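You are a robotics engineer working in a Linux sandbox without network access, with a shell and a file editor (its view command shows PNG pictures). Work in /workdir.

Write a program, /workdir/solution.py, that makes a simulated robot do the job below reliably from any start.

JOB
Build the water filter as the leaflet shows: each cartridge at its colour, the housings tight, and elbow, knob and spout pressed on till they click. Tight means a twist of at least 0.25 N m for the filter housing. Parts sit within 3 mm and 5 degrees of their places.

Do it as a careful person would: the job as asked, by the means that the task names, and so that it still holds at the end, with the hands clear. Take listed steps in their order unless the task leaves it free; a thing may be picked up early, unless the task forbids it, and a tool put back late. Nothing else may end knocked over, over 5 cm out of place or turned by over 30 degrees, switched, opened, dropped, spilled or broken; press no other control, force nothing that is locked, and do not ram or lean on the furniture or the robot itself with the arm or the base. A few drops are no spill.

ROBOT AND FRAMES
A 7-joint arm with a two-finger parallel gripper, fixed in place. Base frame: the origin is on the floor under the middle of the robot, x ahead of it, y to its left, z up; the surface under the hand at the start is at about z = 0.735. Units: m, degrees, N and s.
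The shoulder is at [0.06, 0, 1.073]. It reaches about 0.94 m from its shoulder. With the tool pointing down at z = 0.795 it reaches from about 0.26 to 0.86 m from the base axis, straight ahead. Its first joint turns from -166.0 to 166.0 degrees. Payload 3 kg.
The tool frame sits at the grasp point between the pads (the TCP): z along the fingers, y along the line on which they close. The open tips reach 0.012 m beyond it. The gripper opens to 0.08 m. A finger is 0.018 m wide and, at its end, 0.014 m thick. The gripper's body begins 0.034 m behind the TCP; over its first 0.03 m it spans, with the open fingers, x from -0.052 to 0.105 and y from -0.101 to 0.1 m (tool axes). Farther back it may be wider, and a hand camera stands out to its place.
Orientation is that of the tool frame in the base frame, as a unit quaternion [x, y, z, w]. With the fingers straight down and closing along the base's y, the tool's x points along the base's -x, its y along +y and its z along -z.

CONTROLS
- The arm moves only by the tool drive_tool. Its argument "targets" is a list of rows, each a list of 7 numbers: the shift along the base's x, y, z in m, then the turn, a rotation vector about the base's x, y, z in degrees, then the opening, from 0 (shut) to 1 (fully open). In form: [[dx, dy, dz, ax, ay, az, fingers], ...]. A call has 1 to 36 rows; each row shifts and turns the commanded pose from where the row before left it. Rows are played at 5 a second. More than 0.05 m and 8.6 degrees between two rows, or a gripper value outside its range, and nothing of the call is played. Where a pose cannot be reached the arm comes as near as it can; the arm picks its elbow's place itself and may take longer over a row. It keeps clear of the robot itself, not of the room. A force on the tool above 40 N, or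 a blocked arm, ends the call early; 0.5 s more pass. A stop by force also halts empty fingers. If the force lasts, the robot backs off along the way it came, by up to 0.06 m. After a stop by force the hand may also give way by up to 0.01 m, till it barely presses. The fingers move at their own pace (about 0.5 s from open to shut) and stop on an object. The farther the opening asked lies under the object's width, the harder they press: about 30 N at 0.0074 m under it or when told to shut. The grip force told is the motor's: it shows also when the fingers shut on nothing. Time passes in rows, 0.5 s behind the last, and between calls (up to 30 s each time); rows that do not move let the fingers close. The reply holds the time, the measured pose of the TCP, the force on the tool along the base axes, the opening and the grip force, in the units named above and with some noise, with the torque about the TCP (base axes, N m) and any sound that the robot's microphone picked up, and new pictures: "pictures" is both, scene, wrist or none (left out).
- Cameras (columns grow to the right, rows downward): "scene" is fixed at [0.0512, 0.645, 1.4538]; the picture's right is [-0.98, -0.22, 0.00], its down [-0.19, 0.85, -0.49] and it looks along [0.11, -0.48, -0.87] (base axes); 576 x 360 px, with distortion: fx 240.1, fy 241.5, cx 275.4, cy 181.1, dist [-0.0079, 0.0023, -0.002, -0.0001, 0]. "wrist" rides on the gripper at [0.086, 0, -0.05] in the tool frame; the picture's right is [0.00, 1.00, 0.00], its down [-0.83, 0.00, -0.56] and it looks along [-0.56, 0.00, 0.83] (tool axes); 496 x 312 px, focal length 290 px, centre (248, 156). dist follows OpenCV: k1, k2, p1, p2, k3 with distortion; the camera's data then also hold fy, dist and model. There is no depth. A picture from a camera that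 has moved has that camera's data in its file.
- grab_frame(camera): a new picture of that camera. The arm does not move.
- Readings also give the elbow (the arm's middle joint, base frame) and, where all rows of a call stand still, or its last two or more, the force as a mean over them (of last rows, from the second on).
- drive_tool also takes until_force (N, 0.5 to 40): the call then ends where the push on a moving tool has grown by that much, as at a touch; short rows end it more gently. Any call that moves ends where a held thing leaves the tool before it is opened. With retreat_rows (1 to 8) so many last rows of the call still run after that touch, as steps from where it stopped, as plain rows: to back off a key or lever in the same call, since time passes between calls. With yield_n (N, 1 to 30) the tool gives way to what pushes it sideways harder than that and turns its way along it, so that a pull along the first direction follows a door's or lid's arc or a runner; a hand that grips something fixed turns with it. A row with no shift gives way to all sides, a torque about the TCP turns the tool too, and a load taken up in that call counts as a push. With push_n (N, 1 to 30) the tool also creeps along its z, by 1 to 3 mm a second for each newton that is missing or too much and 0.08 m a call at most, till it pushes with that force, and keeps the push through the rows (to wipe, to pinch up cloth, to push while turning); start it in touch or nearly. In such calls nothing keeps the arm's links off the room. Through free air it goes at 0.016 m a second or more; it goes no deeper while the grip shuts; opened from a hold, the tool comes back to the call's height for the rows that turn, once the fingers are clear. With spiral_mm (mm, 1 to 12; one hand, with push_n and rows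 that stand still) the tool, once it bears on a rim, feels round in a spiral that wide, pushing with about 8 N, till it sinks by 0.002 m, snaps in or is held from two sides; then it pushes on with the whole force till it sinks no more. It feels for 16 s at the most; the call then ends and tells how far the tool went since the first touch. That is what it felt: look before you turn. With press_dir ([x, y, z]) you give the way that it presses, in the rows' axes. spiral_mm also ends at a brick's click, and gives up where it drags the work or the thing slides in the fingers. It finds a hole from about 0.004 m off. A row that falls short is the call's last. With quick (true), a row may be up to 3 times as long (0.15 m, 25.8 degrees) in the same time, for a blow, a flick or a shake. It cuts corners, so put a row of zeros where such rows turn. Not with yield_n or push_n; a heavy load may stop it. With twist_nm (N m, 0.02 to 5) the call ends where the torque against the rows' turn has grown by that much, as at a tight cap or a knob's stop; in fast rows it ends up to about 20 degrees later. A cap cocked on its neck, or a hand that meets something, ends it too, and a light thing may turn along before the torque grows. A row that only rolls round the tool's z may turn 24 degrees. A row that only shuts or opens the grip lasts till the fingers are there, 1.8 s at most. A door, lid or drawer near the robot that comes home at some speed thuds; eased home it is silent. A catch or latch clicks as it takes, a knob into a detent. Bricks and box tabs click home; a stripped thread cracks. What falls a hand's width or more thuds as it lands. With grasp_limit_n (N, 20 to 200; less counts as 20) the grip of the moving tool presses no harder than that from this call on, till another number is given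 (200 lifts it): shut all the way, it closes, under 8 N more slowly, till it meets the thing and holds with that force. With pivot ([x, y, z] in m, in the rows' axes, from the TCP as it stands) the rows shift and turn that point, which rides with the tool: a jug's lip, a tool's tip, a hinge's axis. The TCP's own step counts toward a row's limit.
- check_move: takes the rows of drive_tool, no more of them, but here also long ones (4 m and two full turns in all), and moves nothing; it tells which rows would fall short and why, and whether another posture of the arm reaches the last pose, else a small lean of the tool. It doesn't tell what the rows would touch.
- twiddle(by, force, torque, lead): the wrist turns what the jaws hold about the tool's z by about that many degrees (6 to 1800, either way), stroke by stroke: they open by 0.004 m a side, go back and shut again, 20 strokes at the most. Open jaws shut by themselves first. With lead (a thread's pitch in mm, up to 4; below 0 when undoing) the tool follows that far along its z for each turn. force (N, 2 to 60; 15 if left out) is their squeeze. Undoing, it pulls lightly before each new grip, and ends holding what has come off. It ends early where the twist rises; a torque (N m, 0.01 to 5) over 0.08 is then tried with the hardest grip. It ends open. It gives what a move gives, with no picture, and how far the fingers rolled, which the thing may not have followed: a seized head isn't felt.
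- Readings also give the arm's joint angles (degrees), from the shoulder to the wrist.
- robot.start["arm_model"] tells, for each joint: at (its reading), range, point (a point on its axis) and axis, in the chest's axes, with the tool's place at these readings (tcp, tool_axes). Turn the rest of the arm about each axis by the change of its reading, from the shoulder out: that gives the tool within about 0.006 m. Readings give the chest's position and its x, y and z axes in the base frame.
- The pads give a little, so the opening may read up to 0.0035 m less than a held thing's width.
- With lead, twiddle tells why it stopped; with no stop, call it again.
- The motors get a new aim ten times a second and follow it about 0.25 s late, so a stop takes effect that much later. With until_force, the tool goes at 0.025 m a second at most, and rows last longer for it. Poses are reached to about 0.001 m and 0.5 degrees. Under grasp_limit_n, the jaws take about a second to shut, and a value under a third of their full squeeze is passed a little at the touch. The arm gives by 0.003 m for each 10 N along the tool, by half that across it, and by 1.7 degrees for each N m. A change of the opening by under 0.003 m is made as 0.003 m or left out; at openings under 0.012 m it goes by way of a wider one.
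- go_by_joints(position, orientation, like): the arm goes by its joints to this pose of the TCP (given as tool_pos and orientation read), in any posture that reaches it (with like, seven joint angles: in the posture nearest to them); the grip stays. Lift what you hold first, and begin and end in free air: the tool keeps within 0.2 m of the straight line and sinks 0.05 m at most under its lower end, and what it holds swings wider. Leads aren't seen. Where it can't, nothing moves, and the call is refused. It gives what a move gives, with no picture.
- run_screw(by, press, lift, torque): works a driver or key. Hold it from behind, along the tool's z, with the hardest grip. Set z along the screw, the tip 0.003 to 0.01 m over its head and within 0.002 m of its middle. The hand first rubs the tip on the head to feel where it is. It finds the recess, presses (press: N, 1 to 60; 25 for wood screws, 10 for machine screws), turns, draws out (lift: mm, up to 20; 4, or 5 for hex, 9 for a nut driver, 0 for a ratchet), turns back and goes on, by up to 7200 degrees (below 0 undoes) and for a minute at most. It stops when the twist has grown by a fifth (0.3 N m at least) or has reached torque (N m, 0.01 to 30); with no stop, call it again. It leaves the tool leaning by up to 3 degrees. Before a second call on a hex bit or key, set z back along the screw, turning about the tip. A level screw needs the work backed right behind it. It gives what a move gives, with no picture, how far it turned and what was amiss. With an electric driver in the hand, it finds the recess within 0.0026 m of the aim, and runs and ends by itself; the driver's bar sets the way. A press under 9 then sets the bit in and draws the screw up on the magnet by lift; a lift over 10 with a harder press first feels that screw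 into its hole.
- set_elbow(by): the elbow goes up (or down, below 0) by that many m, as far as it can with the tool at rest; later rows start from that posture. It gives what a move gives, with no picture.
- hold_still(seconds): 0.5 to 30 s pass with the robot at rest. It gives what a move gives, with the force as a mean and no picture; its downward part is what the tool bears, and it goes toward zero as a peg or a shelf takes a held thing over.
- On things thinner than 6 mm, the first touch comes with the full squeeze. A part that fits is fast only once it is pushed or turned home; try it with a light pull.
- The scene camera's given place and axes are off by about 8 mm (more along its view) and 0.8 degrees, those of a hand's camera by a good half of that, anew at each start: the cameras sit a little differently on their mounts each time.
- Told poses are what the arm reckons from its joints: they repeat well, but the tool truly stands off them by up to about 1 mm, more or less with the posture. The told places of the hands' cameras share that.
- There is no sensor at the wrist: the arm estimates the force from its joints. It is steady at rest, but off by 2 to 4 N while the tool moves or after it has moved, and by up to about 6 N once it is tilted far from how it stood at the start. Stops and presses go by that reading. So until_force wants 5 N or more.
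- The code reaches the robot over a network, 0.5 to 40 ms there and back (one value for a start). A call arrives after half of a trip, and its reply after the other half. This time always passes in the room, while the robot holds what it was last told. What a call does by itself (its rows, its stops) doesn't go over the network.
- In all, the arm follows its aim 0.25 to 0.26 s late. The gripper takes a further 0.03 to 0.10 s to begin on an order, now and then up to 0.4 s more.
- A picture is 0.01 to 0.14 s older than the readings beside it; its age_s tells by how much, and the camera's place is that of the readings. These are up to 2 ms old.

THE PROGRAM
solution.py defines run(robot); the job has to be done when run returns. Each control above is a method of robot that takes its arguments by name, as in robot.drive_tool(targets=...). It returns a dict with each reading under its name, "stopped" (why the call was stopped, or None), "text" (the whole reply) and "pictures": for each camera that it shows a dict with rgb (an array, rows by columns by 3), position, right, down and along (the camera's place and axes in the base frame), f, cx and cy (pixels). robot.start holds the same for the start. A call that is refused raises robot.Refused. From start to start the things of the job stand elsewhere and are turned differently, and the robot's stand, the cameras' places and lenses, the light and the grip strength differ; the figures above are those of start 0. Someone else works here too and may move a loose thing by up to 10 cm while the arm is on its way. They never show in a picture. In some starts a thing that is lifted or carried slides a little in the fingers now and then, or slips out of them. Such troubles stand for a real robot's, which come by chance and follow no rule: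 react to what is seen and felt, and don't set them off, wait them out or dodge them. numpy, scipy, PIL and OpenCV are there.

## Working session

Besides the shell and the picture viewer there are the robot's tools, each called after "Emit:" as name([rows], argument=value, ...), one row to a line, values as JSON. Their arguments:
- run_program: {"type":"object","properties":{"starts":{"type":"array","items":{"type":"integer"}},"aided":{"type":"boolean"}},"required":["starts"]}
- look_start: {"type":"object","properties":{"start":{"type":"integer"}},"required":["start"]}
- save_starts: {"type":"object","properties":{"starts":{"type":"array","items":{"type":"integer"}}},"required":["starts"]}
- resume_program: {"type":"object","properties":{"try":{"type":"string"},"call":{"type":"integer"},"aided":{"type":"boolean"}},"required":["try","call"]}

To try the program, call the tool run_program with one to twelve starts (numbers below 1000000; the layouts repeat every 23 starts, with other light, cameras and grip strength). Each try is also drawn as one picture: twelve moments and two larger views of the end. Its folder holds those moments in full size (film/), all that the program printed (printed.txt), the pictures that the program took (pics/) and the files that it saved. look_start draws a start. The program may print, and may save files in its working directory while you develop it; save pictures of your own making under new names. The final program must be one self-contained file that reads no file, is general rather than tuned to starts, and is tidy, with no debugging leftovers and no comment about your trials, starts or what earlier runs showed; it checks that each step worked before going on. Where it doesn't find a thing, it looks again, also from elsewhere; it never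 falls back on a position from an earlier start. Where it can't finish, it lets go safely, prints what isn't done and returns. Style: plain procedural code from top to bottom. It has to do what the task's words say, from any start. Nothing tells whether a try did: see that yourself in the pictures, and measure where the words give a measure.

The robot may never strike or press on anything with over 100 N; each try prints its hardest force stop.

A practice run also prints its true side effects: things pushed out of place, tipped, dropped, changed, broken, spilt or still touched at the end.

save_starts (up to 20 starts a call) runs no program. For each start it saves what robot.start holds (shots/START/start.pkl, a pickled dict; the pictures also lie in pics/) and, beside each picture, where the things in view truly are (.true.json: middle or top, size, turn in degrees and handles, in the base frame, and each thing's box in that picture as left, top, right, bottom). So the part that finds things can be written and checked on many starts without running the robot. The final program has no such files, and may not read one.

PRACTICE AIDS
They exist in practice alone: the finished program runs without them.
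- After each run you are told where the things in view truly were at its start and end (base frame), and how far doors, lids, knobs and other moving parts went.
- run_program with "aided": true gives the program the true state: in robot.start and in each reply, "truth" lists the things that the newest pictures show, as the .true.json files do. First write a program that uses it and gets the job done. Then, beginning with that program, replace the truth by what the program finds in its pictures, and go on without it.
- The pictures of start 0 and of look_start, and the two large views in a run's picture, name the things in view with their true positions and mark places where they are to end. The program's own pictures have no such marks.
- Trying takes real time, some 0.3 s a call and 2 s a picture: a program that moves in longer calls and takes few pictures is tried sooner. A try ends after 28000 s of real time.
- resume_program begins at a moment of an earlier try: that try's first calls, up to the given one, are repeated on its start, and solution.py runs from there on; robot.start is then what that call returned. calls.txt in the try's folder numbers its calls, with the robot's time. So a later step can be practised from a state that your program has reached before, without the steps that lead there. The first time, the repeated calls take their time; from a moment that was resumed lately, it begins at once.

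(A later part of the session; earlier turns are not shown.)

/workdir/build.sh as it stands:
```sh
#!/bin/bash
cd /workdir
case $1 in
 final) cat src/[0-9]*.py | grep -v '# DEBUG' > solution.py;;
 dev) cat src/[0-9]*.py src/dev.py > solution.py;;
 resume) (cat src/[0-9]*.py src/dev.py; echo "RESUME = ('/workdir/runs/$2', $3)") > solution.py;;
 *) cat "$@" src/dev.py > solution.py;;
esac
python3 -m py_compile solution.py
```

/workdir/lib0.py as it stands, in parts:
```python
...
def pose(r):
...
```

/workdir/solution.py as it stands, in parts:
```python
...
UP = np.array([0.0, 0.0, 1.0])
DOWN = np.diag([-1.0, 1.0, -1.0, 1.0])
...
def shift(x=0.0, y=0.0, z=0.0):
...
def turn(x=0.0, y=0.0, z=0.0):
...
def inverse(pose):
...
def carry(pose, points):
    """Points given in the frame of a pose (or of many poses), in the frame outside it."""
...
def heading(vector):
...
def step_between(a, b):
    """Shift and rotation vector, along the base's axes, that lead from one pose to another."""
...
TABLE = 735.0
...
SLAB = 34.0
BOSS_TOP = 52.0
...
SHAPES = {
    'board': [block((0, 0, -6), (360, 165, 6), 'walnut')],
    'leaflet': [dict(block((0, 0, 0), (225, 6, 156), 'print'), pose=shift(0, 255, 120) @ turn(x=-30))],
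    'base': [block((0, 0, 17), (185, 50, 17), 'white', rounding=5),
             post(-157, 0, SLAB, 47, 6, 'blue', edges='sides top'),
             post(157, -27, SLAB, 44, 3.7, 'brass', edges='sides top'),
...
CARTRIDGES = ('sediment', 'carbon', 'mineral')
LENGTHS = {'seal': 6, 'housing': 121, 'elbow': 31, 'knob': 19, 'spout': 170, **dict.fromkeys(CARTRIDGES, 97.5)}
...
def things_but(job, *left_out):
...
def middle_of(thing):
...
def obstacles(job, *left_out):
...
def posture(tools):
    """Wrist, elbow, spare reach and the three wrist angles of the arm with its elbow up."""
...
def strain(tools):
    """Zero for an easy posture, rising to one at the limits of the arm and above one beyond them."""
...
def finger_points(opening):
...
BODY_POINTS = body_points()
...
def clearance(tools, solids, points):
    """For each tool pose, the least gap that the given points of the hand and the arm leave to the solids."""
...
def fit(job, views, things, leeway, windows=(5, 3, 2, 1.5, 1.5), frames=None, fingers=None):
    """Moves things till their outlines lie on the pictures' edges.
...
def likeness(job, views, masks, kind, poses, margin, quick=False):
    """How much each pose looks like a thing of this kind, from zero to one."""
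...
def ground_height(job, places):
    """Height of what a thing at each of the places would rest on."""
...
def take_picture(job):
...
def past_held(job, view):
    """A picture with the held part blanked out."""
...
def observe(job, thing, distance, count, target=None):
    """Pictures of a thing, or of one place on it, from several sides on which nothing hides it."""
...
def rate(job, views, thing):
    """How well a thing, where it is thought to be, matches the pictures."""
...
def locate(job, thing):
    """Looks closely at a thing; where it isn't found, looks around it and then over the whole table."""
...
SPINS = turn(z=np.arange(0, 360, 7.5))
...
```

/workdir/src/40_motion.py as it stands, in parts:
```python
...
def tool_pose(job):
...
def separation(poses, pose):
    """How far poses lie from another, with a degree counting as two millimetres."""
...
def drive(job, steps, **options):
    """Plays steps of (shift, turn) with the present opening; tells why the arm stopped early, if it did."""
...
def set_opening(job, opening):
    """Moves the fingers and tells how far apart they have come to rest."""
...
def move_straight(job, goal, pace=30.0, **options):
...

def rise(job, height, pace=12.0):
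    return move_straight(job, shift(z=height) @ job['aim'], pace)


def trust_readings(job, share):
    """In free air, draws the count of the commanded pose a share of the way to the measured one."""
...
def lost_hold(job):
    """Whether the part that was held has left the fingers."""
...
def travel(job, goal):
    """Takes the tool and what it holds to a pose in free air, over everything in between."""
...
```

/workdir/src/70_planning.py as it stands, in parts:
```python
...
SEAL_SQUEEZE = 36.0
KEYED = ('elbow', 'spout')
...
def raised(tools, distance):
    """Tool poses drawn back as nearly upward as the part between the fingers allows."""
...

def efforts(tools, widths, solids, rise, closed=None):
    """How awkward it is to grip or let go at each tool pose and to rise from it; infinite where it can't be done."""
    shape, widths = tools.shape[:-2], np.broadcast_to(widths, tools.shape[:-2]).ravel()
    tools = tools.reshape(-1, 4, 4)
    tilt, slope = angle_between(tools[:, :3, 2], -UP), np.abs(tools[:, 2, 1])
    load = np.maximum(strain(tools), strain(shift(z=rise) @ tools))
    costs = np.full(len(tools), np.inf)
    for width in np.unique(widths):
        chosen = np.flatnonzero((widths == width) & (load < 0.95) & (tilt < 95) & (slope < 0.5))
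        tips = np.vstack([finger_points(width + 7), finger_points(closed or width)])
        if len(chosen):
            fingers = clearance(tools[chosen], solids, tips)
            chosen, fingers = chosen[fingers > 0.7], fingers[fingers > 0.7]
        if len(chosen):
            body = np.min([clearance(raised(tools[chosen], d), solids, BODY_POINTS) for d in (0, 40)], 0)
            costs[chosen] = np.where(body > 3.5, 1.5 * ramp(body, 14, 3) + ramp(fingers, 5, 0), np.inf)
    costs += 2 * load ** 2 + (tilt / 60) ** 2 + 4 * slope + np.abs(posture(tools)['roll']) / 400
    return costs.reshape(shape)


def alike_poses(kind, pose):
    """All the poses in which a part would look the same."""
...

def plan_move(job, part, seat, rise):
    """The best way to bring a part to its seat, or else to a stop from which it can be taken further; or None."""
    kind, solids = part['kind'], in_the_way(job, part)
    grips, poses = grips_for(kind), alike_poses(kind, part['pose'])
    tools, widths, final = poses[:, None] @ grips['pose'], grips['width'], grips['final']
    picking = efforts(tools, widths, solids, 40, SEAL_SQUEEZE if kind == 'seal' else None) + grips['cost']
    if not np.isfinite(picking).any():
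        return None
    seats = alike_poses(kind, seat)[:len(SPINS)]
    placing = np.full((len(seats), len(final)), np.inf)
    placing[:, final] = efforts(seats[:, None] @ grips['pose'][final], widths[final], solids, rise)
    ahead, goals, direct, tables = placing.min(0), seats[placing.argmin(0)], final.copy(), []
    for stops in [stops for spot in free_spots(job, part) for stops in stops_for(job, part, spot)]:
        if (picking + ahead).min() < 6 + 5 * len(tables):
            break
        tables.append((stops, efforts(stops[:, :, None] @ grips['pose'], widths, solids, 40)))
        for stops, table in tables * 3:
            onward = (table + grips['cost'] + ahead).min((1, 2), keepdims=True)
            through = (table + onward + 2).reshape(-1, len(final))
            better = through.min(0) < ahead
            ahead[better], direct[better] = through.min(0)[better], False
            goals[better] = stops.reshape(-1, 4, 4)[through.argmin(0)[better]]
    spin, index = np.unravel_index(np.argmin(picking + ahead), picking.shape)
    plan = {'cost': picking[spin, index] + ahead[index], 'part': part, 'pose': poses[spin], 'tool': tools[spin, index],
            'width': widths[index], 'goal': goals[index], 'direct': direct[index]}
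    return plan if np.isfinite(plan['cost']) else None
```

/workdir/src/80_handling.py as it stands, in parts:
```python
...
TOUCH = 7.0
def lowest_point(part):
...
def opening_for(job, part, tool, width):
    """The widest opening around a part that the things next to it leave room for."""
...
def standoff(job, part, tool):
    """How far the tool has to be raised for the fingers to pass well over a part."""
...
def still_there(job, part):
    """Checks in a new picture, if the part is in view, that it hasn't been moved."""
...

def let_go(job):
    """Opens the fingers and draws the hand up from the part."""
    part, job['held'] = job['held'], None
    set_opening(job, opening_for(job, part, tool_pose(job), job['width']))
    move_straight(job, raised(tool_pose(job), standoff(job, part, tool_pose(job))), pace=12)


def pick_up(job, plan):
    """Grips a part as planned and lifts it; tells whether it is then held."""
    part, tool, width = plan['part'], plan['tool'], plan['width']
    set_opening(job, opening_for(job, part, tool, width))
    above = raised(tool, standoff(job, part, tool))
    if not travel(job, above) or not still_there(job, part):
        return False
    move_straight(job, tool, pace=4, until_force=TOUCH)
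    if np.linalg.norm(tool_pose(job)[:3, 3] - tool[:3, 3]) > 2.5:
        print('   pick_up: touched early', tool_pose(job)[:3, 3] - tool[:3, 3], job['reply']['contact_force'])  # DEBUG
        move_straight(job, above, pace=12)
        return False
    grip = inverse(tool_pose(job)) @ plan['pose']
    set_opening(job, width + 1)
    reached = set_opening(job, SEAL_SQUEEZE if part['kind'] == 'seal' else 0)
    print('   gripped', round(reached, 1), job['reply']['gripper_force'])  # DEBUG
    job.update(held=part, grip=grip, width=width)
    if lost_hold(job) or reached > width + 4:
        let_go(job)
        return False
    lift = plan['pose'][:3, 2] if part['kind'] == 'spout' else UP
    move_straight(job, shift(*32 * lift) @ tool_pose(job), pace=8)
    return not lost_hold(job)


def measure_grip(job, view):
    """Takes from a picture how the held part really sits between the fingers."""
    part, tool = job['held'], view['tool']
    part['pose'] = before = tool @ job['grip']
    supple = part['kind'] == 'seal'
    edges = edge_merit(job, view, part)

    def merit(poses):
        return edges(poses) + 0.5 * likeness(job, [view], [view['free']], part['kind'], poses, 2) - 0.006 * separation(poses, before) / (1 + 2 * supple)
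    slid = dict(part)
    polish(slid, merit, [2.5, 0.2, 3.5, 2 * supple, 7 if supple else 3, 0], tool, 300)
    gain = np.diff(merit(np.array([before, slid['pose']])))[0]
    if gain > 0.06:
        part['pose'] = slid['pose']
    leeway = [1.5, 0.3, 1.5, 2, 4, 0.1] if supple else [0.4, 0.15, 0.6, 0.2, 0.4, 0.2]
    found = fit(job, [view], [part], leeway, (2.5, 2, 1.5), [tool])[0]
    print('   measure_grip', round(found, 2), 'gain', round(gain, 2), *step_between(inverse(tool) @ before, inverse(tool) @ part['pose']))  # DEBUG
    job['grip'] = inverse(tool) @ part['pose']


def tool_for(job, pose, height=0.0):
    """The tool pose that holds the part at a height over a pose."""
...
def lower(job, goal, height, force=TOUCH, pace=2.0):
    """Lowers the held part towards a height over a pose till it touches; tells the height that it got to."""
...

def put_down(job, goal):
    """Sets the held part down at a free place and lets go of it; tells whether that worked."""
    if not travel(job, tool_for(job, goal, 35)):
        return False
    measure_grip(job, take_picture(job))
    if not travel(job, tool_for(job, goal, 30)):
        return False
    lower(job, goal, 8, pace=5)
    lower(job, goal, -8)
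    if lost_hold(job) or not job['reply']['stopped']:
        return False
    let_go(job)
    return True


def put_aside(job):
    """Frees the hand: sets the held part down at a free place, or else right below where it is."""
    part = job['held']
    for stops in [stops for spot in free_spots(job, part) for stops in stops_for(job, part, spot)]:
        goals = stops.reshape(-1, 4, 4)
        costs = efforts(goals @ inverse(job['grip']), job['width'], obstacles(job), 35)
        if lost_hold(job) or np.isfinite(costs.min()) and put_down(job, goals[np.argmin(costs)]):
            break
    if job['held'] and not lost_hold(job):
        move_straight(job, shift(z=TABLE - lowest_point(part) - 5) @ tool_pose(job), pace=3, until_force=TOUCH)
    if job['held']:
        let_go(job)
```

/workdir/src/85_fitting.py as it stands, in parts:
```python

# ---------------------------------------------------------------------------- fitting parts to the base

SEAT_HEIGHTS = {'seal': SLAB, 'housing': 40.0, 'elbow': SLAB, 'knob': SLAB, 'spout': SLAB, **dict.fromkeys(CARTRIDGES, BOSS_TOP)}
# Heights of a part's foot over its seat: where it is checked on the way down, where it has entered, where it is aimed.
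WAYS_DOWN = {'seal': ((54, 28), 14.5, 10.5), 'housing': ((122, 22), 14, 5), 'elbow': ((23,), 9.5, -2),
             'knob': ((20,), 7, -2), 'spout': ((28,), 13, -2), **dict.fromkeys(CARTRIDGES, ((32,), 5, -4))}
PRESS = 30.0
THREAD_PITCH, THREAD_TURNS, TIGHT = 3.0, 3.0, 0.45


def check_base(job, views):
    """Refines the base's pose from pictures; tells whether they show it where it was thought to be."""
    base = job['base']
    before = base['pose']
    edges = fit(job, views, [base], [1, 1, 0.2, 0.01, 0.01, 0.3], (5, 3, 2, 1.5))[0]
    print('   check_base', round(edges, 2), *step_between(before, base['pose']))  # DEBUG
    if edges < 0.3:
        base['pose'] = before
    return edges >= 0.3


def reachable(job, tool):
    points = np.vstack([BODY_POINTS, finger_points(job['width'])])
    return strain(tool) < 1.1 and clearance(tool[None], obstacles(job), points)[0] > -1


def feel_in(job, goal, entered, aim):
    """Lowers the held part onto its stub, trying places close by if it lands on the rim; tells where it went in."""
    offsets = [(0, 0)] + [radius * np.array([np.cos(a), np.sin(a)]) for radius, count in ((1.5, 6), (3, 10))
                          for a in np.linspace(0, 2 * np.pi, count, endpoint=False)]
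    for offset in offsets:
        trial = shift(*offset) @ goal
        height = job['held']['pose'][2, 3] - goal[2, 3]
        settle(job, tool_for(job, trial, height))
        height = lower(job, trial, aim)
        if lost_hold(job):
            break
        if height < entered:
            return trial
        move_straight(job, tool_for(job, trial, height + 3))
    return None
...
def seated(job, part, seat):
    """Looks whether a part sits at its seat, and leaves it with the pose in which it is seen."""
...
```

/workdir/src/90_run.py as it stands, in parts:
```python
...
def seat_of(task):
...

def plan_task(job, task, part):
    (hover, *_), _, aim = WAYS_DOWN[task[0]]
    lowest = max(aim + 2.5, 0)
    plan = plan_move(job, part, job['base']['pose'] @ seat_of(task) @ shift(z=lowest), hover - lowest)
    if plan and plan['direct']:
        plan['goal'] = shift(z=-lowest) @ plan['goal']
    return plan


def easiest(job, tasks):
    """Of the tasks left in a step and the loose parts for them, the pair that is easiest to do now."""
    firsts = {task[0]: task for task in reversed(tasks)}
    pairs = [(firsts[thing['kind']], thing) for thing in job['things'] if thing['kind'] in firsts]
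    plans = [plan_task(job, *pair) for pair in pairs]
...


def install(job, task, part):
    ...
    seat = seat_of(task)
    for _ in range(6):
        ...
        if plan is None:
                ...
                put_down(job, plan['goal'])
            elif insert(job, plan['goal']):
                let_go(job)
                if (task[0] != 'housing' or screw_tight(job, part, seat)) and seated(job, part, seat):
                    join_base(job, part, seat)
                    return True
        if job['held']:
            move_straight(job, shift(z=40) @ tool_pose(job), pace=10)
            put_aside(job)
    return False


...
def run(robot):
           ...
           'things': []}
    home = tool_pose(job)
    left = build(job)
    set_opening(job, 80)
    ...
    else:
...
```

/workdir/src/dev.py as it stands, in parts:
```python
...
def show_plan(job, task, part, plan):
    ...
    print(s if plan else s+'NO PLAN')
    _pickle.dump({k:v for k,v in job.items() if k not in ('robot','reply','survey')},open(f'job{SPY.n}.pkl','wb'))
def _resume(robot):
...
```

View /workdir/v/a.png

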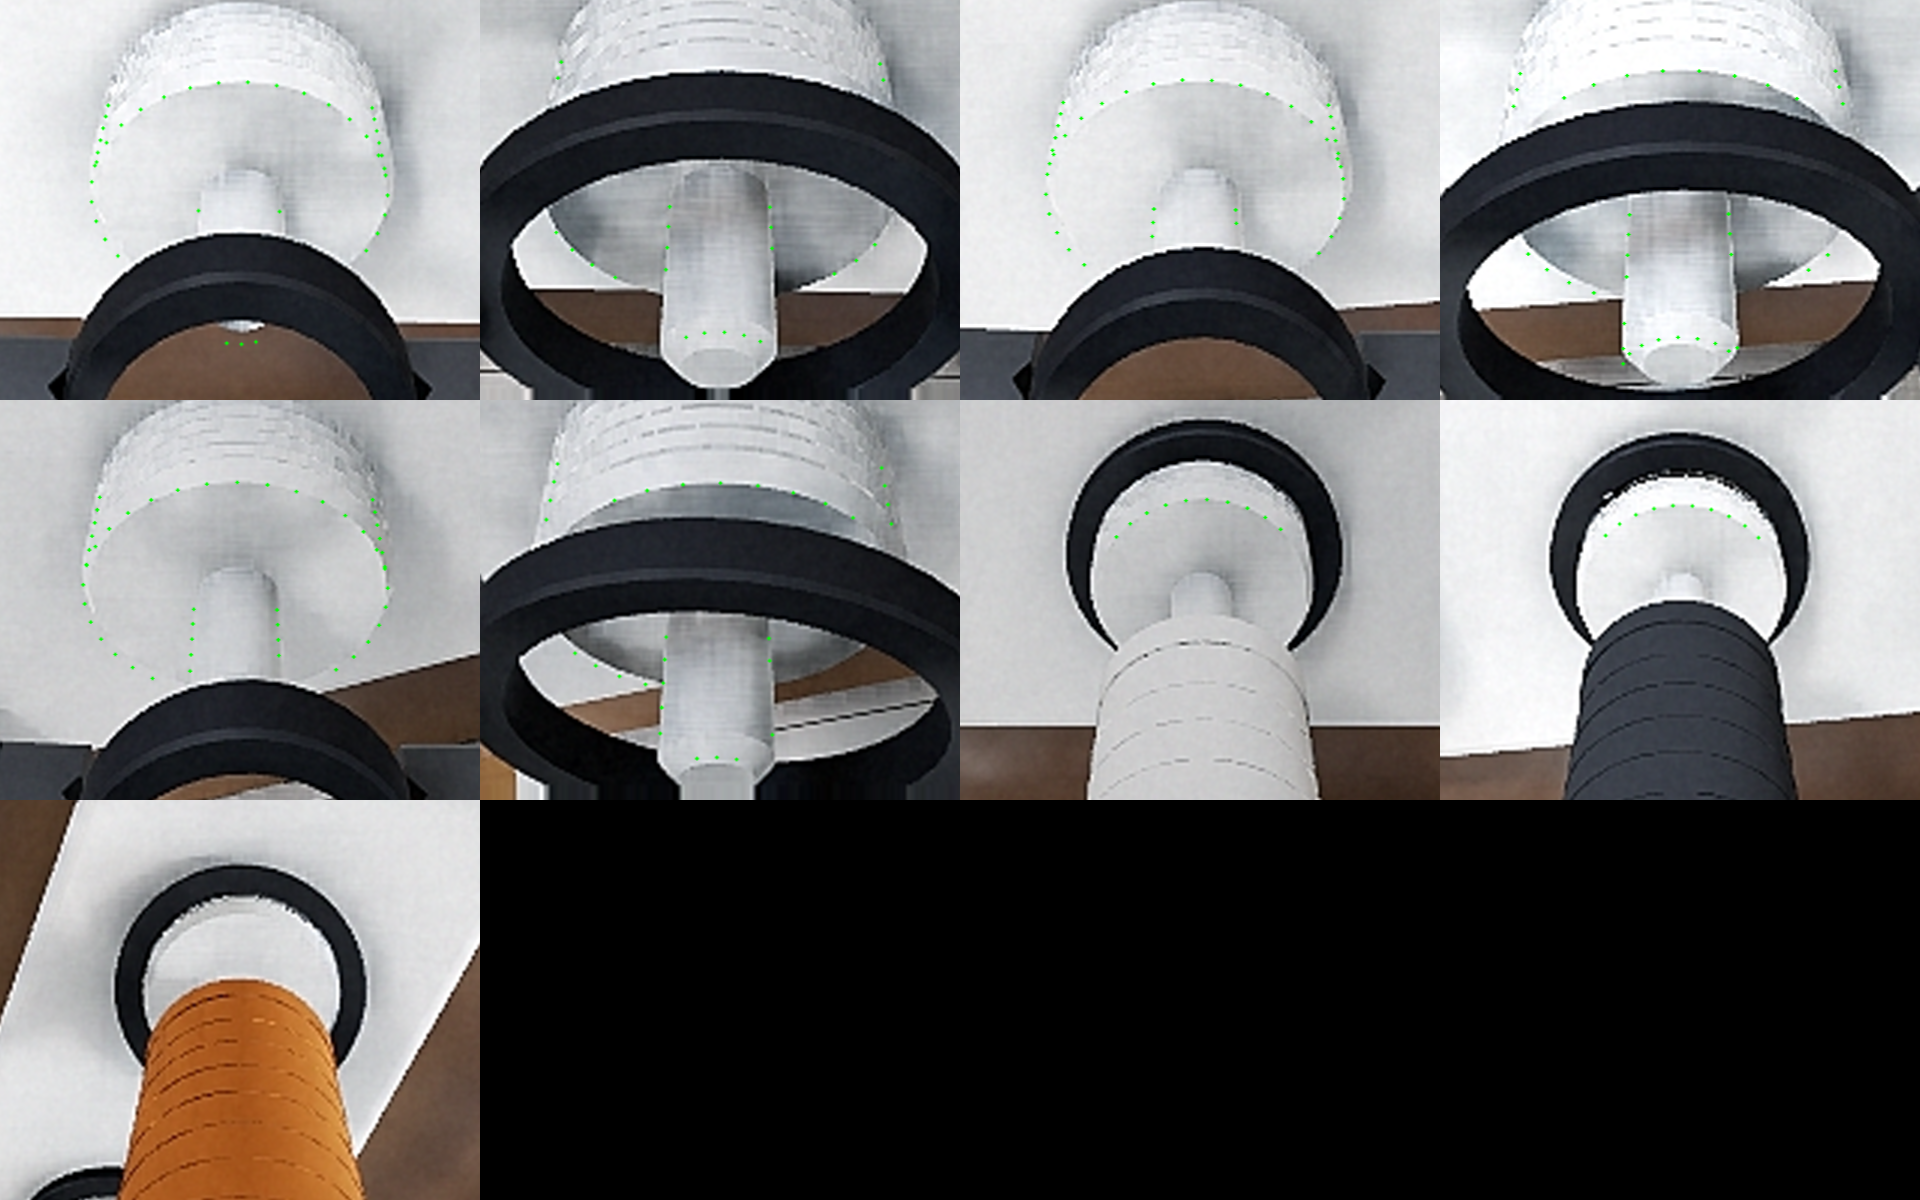

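```bash
cd /workdir && python3 - <<'E'
p='src/80_handling.py'; s=open(p).read()
a=s.index('def let_go('); b=s.index('def measure_grip(')
s=s[:a]+'''def let_go(job):
    """Opens the fingers and draws the hand up from the part."""
    part, dropped = job['held'], lost_hold(job)
    job['held'] = None
    if dropped:
        print('!! dropped', part['kind'], SPY.n)  # DEBUG
        place = middle_of(part)
        part['pose'] = shift(*place[:2], ground_height(job, place[None])[0])
    set_opening(job, opening_for(job, part, job['aim'], job['width']))
    move_straight(job, raised(job['aim'], standoff(job, part, job['aim'])), pace=12)


def pick_up(job, plan):
    """Grips a part as planned and lifts it; tells whether it is then held."""
    part, tool, width = plan['part'], plan['tool'], plan['width']
    set_opening(job, opening_for(job, part, tool, width))
    above = raised(tool, standoff(job, part, tool))
    if not travel(job, above) or not still_there(job, part):
        return False
    move_straight(job, tool, pace=4, until_force=TOUCH)
    short = carry(inverse(tool_pose(job)), tool[:3, 3])
    if np.linalg.norm(short) > 2.5:
        print('!! pick_up: touched early', part['kind'], SPY.n, short, job['reply']['contact_force'])  # DEBUG
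        move_straight(job, above, pace=12)
        return False
    set_opening(job, width + 1)
    reached = set_opening(job, SEAL_SQUEEZE if part['kind'] == 'seal' else 0)
    print('   gripped', round(reached, 1), job['reply']['gripper_force'])  # DEBUG
    job.update(held=part, grip=shift(short[0], 0, short[2]) @ inverse(tool) @ plan['pose'], width=width)
    lift = plan['pose'][:3, 2] if part['kind'] == 'spout' else UP
    if lost_hold(job) or reached > width + 4 or move_straight(job, shift(*32 * lift) @ job['aim'], 8, until_force=15):
        print('!! pick_up: bad grip', part['kind'], SPY.n, reached, job['reply']['stopped'])  # DEBUG
        let_go(job)
    return bool(job['held']) and not lost_hold(job)


'''+s[b:]
s=s.replace("""        return edges(poses) + 0.5 * likeness(job, [view], [view['free']], part['kind'], poses, 2) - 0.006 * separation(poses, before) / (1 + 2 * supple)
""","""        colours = likeness(job, [view], [view['free']], part['kind'], poses, 2)
        return edges(poses) + 0.5 * colours - (0.002 if supple else 0.006) * separation(poses, before)
""")
s=s.replace("move_straight(job, shift(z=TABLE - lowest_point(part) - 5) @ tool_pose(job), pace=3, until_force=TOUCH)","move_straight(job, shift(z=TABLE - lowest_point(part) - 5) @ job['aim'], pace=3, until_force=TOUCH)")
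s=s.replace("""    if not travel(job, tool_for(job, goal, 30)):
        return False
    lower(job, goal, 8, pace=5)
    lower(job, goal, -8)
""","""    if not reachable(job, tool_for(job, goal)) or not travel(job, tool_for(job, goal, 30)):
        return False
    if lower(job, goal, 8, pace=5) < 10:
        lower(job, goal, -8)
""")
s=s.replace('''def put_down(''','''def reachable(job, tool):
    """Whether the hand, as it grips now, can take up a pose."""
    points = np.vstack([BODY_POINTS, finger_points(job['width'])])
    return strain(tool) < 1.1 and clearance(tool[None], obstacles(job), points)[0] > -1


def put_down(''')
open(p,'w').write(s)

open('src/85_fitting.py','w').write('''
# ---------------------------------------------------------------------------- fitting parts to the base

SEAT_HEIGHTS = {'seal': SLAB, 'housing': 40.0, 'elbow': SLAB, 'knob': SLAB, 'spout': SLAB, **dict.fromkeys(CARTRIDGES, BOSS_TOP)}
# Heights of a part's foot over its seat: where it is checked on the way down, where it has entered, where it is let go.
WAYS_DOWN = {'seal': ((54, 28), 13.5, 13), 'housing': ((122, 22), 16, 7.5), 'elbow': ((23,), 9.5, 0),
             'knob': ((20,), 7, 0), 'spout': ((28,), 13, 0), **dict.fromkeys(CARTRIDGES, ((32,), 11, 0))}
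SNAPPING = ('elbow', 'knob', 'spout')
FEELERS = [(0, 0), (1.4, 0), (-1.4, 0), (0, 1.4), (0, -1.4), (2.8, 0), (-2.8, 0), (1.5, 1.8), (-1.5, -1.8), (1.5, -1.8),
           (-1.5, 1.8), (4.2, 0), (-4.2, 0)]
THREAD_PITCH, THREAD_ANGLE, TIGHT = 3.0, 1080.0, 0.4


def base_seen(job, views):
    """The base's pose as pictures show it; None if they don't show it about where it was thought to be."""
    seen, others = dict(job['base']), dict(job, things=things_but(job, job['base']))
    edges = fit(others, views, [seen], [1, 1, 0.2, 0.01, 0.01, 0.3], (5, 3, 2, 1.5))[0]
    print('   base_seen', round(edges, 2), *step_between(job['base']['pose'], seen['pose']))  # DEBUG
    return seen['pose'] if edges > 0.35 and separation(seen['pose'], job['base']['pose']) < 4 else None


def centre_on_stub(job, view, goal):
    """A pose on the base, shifted to where a close picture shows the stub that it is meant for."""
    pieces = [dict(piece, edges='top' if piece['half'][0] > 10 else 'sides top') for piece in SHAPES['base'][1:]
              if np.linalg.norm((job['base']['pose'] @ piece['pose'] - goal)[:2, 3]) < 10]
    stub = dict(job['base'], shape=pieces)
    edges = fit(dict(job, things=[]), [view], [stub], [0.5, 0.5, 0.01, 0.01, 0.01, 0.01], (4, 3, 2, 1.5))[0]
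    print('   stub', round(edges, 2), step_between(job['base']['pose'], stub['pose'])[0])  # DEBUG
    return stub['pose'] @ inverse(job['base']['pose']) @ goal if edges > 0.4 else goal


def line_up(job, seat, wary):
    """Brings the held part to just over its seat, checking the grip and the base; gives the pose to aim at, or None."""
    kind = job['held']['kind']
    heights, _, release = WAYS_DOWN[kind]
    goals = alike_poses(kind, job['base']['pose'] @ seat)[:len(SPINS)]
    goal = place = goals[np.argmin(efforts(tool_for(job, goals, release), job['width'], obstacles(job), heights[0] - release))]
    if not reachable(job, tool_for(job, goal, release)) or not travel(job, tool_for(job, goal, heights[0])):
        print('!! line_up: not reachable', kind, SPY.n)  # DEBUG
        return None
    for height in heights:
        if height < heights[0] and lower(job, goal, height, pace=4) > height + 3 or lost_hold(job):
            return None
        view = take_picture(job)
        if kind != 'seal' or height < heights[0]:
            measure_grip(job, view)
        if wary and height == heights[0] and base_seen(job, [past_held(job, view)]) is None:
            print('!! base not seen', kind, SPY.n)  # DEBUG
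            locate(job, job['base'])
            return None
        if kind in SNAPPING or kind == 'seal' and height < heights[0]:
            goal = centre_on_stub(job, past_held(job, view), place)
        if not reachable(job, tool_for(job, goal, release)):
            print('!! line_up: not reachable after measuring', kind, SPY.n)  # DEBUG
            return None
        move_straight(job, tool_for(job, goal, height), pace=5)
    return goal


def feel_in(job, goal):
    """Lowers the held part onto its stub, trying places close by if it lands on the rim; gives the pose that took it."""
    kind = job['held']['kind']
    _, entered, release = WAYS_DOWN[kind]
    across = turn(z=heading(job['aim'][:3, 1]) - 90)
    for number, offset in enumerate(FEELERS):
        trial = shift(*carry(across, (*offset, 0))) @ goal
        if number:
            rise(job, 4)
            if kind == 'seal' or number % 4 == 1:
                measure_grip(job, take_picture(job))
            move_straight(job, tool_for(job, trial, max(job['held']['pose'][2, 3] - goal[2, 3], entered + 7)))
        height = lower(job, trial, release - 7)
        if lost_hold(job):
            return None
        if height < entered:
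            return trial
    return None


def press_home(job, goal):
    """Presses the held part down till it clicks."""
    for force in (22, 30, 36):
        if 'snap' not in job['sounds'] and not lost_hold(job):
            lower(job, goal, -16, force, pace=1.0)
    return 'snap' in job['sounds']


def insert(job, seat):
    """Puts the held part on its seat, and presses it on if it has to click; tells whether that worked."""
    for attempt in range(3):
        job['sounds'] = ''
        goal = line_up(job, seat, attempt == 0)
        goal = goal if goal is None else feel_in(job, goal)
        if goal is not None and (job['held']['kind'] not in SNAPPING or press_home(job, goal)):
            return True
        print('!! insert failed', job['held']['kind'], SPY.n)  # DEBUG
        if lost_hold(job) or rise(job, 25, until_force=15):
            break
    return False


def tamp_seal(job, seat):
    """Centres a seal that hangs on its boss between the fingertips and presses it down with them."""
    tools = job['base']['pose'] @ seat @ SPINS @ shift(z=18) @ DOWN
    for _ in range(2):
        costs = efforts(tools, 56, [solid for solid in obstacles(job) if solid['colour'] != 'black'], 40)
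        tool = tools[np.argmin(costs + 5 * np.abs(tools[:, :3, 1] @ job['aim'][:3, 1]))]
        set_opening(job, 70)
        if travel(job, shift(z=40) @ tool):
            if not move_straight(job, shift(z=-3) @ tool, pace=4, until_force=TOUCH):
                set_opening(job, 56)
                set_opening(job, 66)
            move_straight(job, shift(z=25) @ tool, pace=12)
            set_opening(job, 47)
            move_straight(job, shift(z=-3) @ tool, pace=3, until_force=TOUCH)
            rise(job, 40)


def plan_stroke(job, housing, axis):
    """The grip and the angles, from first to last, of the longest stroke with which a housing can be turned."""
    angles, tilts = np.arange(0, -720, -5), np.arange(-24, 25, 4)
    grips = shift(z=103) @ turn(y=tilts) @ DOWN
    costs = efforts((axis @ turn(z=angles[:72]))[:, None] @ grips, 56, obstacles(job, housing), 10)
    strokes = []
    for grip, tilt, column in zip(grips, tilts, np.tile(costs, (2, 1)).T):
        for first in range(72):
            count = min(np.argmax(np.r_[column[first:], np.inf] > 2.6), 29)
            rolls = posture(axis @ turn(z=angles[first:first + max(count, 1)]) @ grip)['roll']
            if count > 4 and np.abs(np.diff(rolls)).max() < 30:
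                strokes.append((5 * count - 2 * abs(tilt) - 20 * column[first:first + count].mean(), grip,
                                angles[first], angles[first + count - 1]))
    return max(strokes, key=lambda stroke: stroke[0])[1:] if strokes else None


def screw(job, angle, pace):
    """Turns the hand clockwise down the thread till the twist rises; tells how far it turned."""
    before, count = job['aim'], int(np.ceil(angle / pace))
    drive(job, [(-UP * angle / count * THREAD_PITCH / 360, -UP * angle / count)] * count, twist_nm=TIGHT)
    return -step_between(before, job['aim'])[1][2]


def screw_tight(job, housing, seat):
    """Screws a housing down stroke by stroke, till two grips in a row meet the twist; tells whether it got tight."""
    axis = job['base']['pose'] @ seat
    stroke = plan_stroke(job, housing, axis)
    if stroke is None:
        return False
    grip, first, last = stroke
    print('   stroke', first, last, grip[:3, 2])  # DEBUG
    start, turned, stops = axis @ turn(z=first) @ grip, 0.0, 0
    set_opening(job, 64)
    if not travel(job, shift(z=55) @ start):
        return False
    blocked = move_straight(job, shift(z=THREAD_ANGLE * THREAD_PITCH / 360) @ start, pace=5, until_force=TOUCH)
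    while not blocked and stops < 2 and turned < THREAD_ANGLE + 720 and abs(set_opening(job, 0) - 52) < 4:
        quick = 0 if stops else np.clip(THREAD_ANGLE - 25 - turned, 0, first - last)
        done = screw(job, quick, 7) if quick else 0
        if not (quick and job['reply']['stopped']) and quick < first - last:
            done += screw(job, first - last - quick, 1.5 if turned < THREAD_ANGLE + 60 else 2.5)
        turned += done
        met = 'torque' in (job['reply']['stopped'] or '')
        stops = met * (1 + stops * (done < 15))
        print('   turned', round(turned), job['reply']['torque'], job['reply']['contact_force'], (job['reply']['stopped'] or '')[:60])  # DEBUG
        set_opening(job, 64)
        trust_readings(job, 0.2)
        if stops < 2:
            blocked = move_straight(job, shift(z=max(THREAD_ANGLE - turned, 0) * THREAD_PITCH / 360) @ start)
    set_opening(job, 64)
    rise(job, 50)
    return stops == 2


def inspect(job, part, seat):
    """Looks how a part sits; gives its shift from its seat and its turn, or None if it isn't seen there."""
    kind = part['kind']
    part['pose'] = job['base']['pose'] @ seat
    views = observe(job, part, 300 if LENGTHS[kind] > 50 else 220, 2, carry(part['pose'], UP * min(LENGTHS[kind] / 2, 60)))
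    base = base_seen(job, views)
    place = (job['base']['pose'] if base is None else base) @ seat
    options = [dict(part, pose=shift(z=height) @ place) for height in (0, 6, 12)]
    scores = [fit(job, views, [option], [2, 2, 4, 2, 2, 4], (6, 4, 3, 2, 1.5), [place])[0]
              for job in [dict(job, things=things_but(job, part))] for option in options]
    best = int(np.argmax(scores - 0.04 * np.arange(3)))
    part['pose'] = options[best]['pose']
    move, rotation = step_between(place, part['pose'])
    print('   inspect', np.array(scores), round(rate(job, views, part), 2), move, rotation)  # DEBUG
    return (move, rotation * [1, 1, kind in KEYED]) if scores[best] > 0.4 else None


def sits_well(offset):
    return offset is not None and np.linalg.norm(offset[0]) < 2.8 and np.linalg.norm(offset[1]) < 4


def finish(job, part, seat):
    """Tightens or presses down a part that has been put on its seat, as far as need be; tells whether it sits well."""
    kind = part['kind']
    for attempt in range(3):
        if kind == 'seal' and attempt:
            tamp_seal(job, seat)
        firm = kind != 'housing' or screw_tight(job, part, seat)
        offset = inspect(job, part, seat)
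        if firm and sits_well(offset):
            return True
        print('!! finish: not well', kind, SPY.n, firm, offset)  # DEBUG
        if offset is None and attempt:
            break
    return False


def join_base(job, part, seat):
    """From now on a fitted part counts as a piece of the base."""
    firm = part['kind'] in ('housing', 'knob', 'elbow')
    pieces = [dict(piece, pose=seat @ piece['pose'], edges=piece['edges'] * firm) for piece in part['shape']]
    job['base']['shape'] = job['base']['shape'] + pieces
    job['things'] = things_but(job, part)

''')
p='src/40_motion.py'; s=open(p).read()
s=s.replace('''def rise(job, height, pace=12.0):
    return move_straight(job, shift(z=height) @ job['aim'], pace)''','''def rise(job, height, **options):
    return move_straight(job, shift(z=height) @ job['aim'], 12, **options)''')
open(p,'w').write(s)
p='src/90_run.py'; s=open(p).read()
a=s.index('def plan_task('); b=s.index('def easiest(')
s=s[:a]+'''def plan_task(job, task, part):
    heights, _, release = WAYS_DOWN[task[0]]
    return plan_move(job, part, job['base']['pose'] @ seat_of(task) @ shift(z=release), heights[0] - release)


'''+s[b:]
s=s.replace("""            elif insert(job, plan['goal']):
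                let_go(job)
                if (task[0] != 'housing' or screw_tight(job, part, seat)) and seated(job, part, seat):
""","""            elif insert(job, seat):
                let_go(job)
                if finish(job, part, seat):
""")
s=s.replace("""            move_straight(job, shift(z=40) @ tool_pose(job), pace=10)
""","")
s=s.replace("    home = tool_pose(job)\n","    job['aim'] = home = tool_pose(job)\n")
open(p,'w').write(s)
p='src/dev.py'; s=open(p).read()
s=s.replace("if k not in ('robot','reply','survey')}","if k not in ('robot','reply','survey')}")
open(p,'w').write(s)
E
sed -i 's/def efforts(tools, widths, solids, rise, closed=None)/def efforts(tools, widths, solids, lift, closed=None)/; s/strain(shift(z=rise) @ tools)/strain(shift(z=lift) @ tools)/; s/def plan_move(job, part, seat, rise)/def plan_move(job, part, seat, lift)/; s/widths\[final\], solids, rise)/widths[final], solids, lift)/' src/70_planning.py; grep -n "rise\b" src/70_planning.py; ./build.sh dev; python3 -m pyflakes solution.py 2>/dev/null | head
```

```text
69:    """How awkward it is to grip or let go at each tool pose and to rise from it; infinite where it can't be done."""
```

Emit:
run_program(starts=[2], aided=true)

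```text
start 2: the program ran to its end; ended at 1764 s after 806 calls; force stops 0; side effects: none; picture: runs/019_start2/film.png
truly, at the start (base frame, m): filter base middle [0.651, 0.495, 0.783], turned -45.0 degrees; housing seal middle [0.443, 0.511, 0.762], turned -45.0 degrees; sediment cartridge middle [0.843, 0.134, 0.784], turned -116.0 degrees; housing seal middle [0.506, 0.449, 0.762], turned -45.0 degrees; carbon cartridge middle [0.73, 0.205, 0.796], turned -114.0 degrees; housing seal middle [0.568, 0.387, 0.762], turned -45.0 degrees; mineral cartridge middle [0.68, 0.109, 0.784], turned -41.0 degrees; filter housing middle [0.366, 0.785, 0.768], turned 135.0 degrees; filter housing middle [0.421, 0.616, 0.808], turned -45.0 degrees; filter housing middle [0.321, 0.566, 0.774], turned -28.0 degrees; spout middle [0.841, 0.308, 0.845], turned -85.0 degrees; tap knob middle [0.665, 0.283, 0.756], turned -45.0 degrees; inlet elbow middle [0.63, 0.326, 0.763], turned -135.0 degrees
truly, at the end (base frame, m): filter base middle [0.651, 0.494, 0.783], turned -45.0 degrees; housing seal middle [0.714, 0.43, 0.784], turned -160.0 degrees; sediment cartridge middle [0.587, 0.558, 0.848], turned -80.0 degrees; housing seal middle [0.588, 0.559, 0.784], turned -131.0 degrees; carbon cartridge middle [0.651, 0.495, 0.848], turned -94.0 degrees; housing seal middle [0.651, 0.495, 0.784], turned 70.0 degrees; mineral cartridge middle [0.715, 0.431, 0.848], turned 104.0 degrees; filter housing middle [0.651, 0.494, 0.848], turned 167.0 degrees; filter housing middle [0.587, 0.558, 0.848], turned -63.0 degrees; filter housing middle [0.715, 0.431, 0.848], turned 61.0 degrees; spout middle [0.837, 0.311, 0.844], turned -90.0 degrees; tap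 knob middle [0.743, 0.364, 0.791], turned -64.0 degrees; inlet elbow middle [0.536, 0.61, 0.797], turned -46.0 degrees
!! finish: not well seal 127 True (array([0.64, 0.9 , 5.94]), array([ 0.06,  3.15, -0.  ]))
!! finish: not well seal 149 True (array([0.97, 0.66, 5.57]), array([-2.  ,  2.01,  0.  ]))
Not done: spout
cpu 87 calls 806 pictures 219 t 1763.6
```

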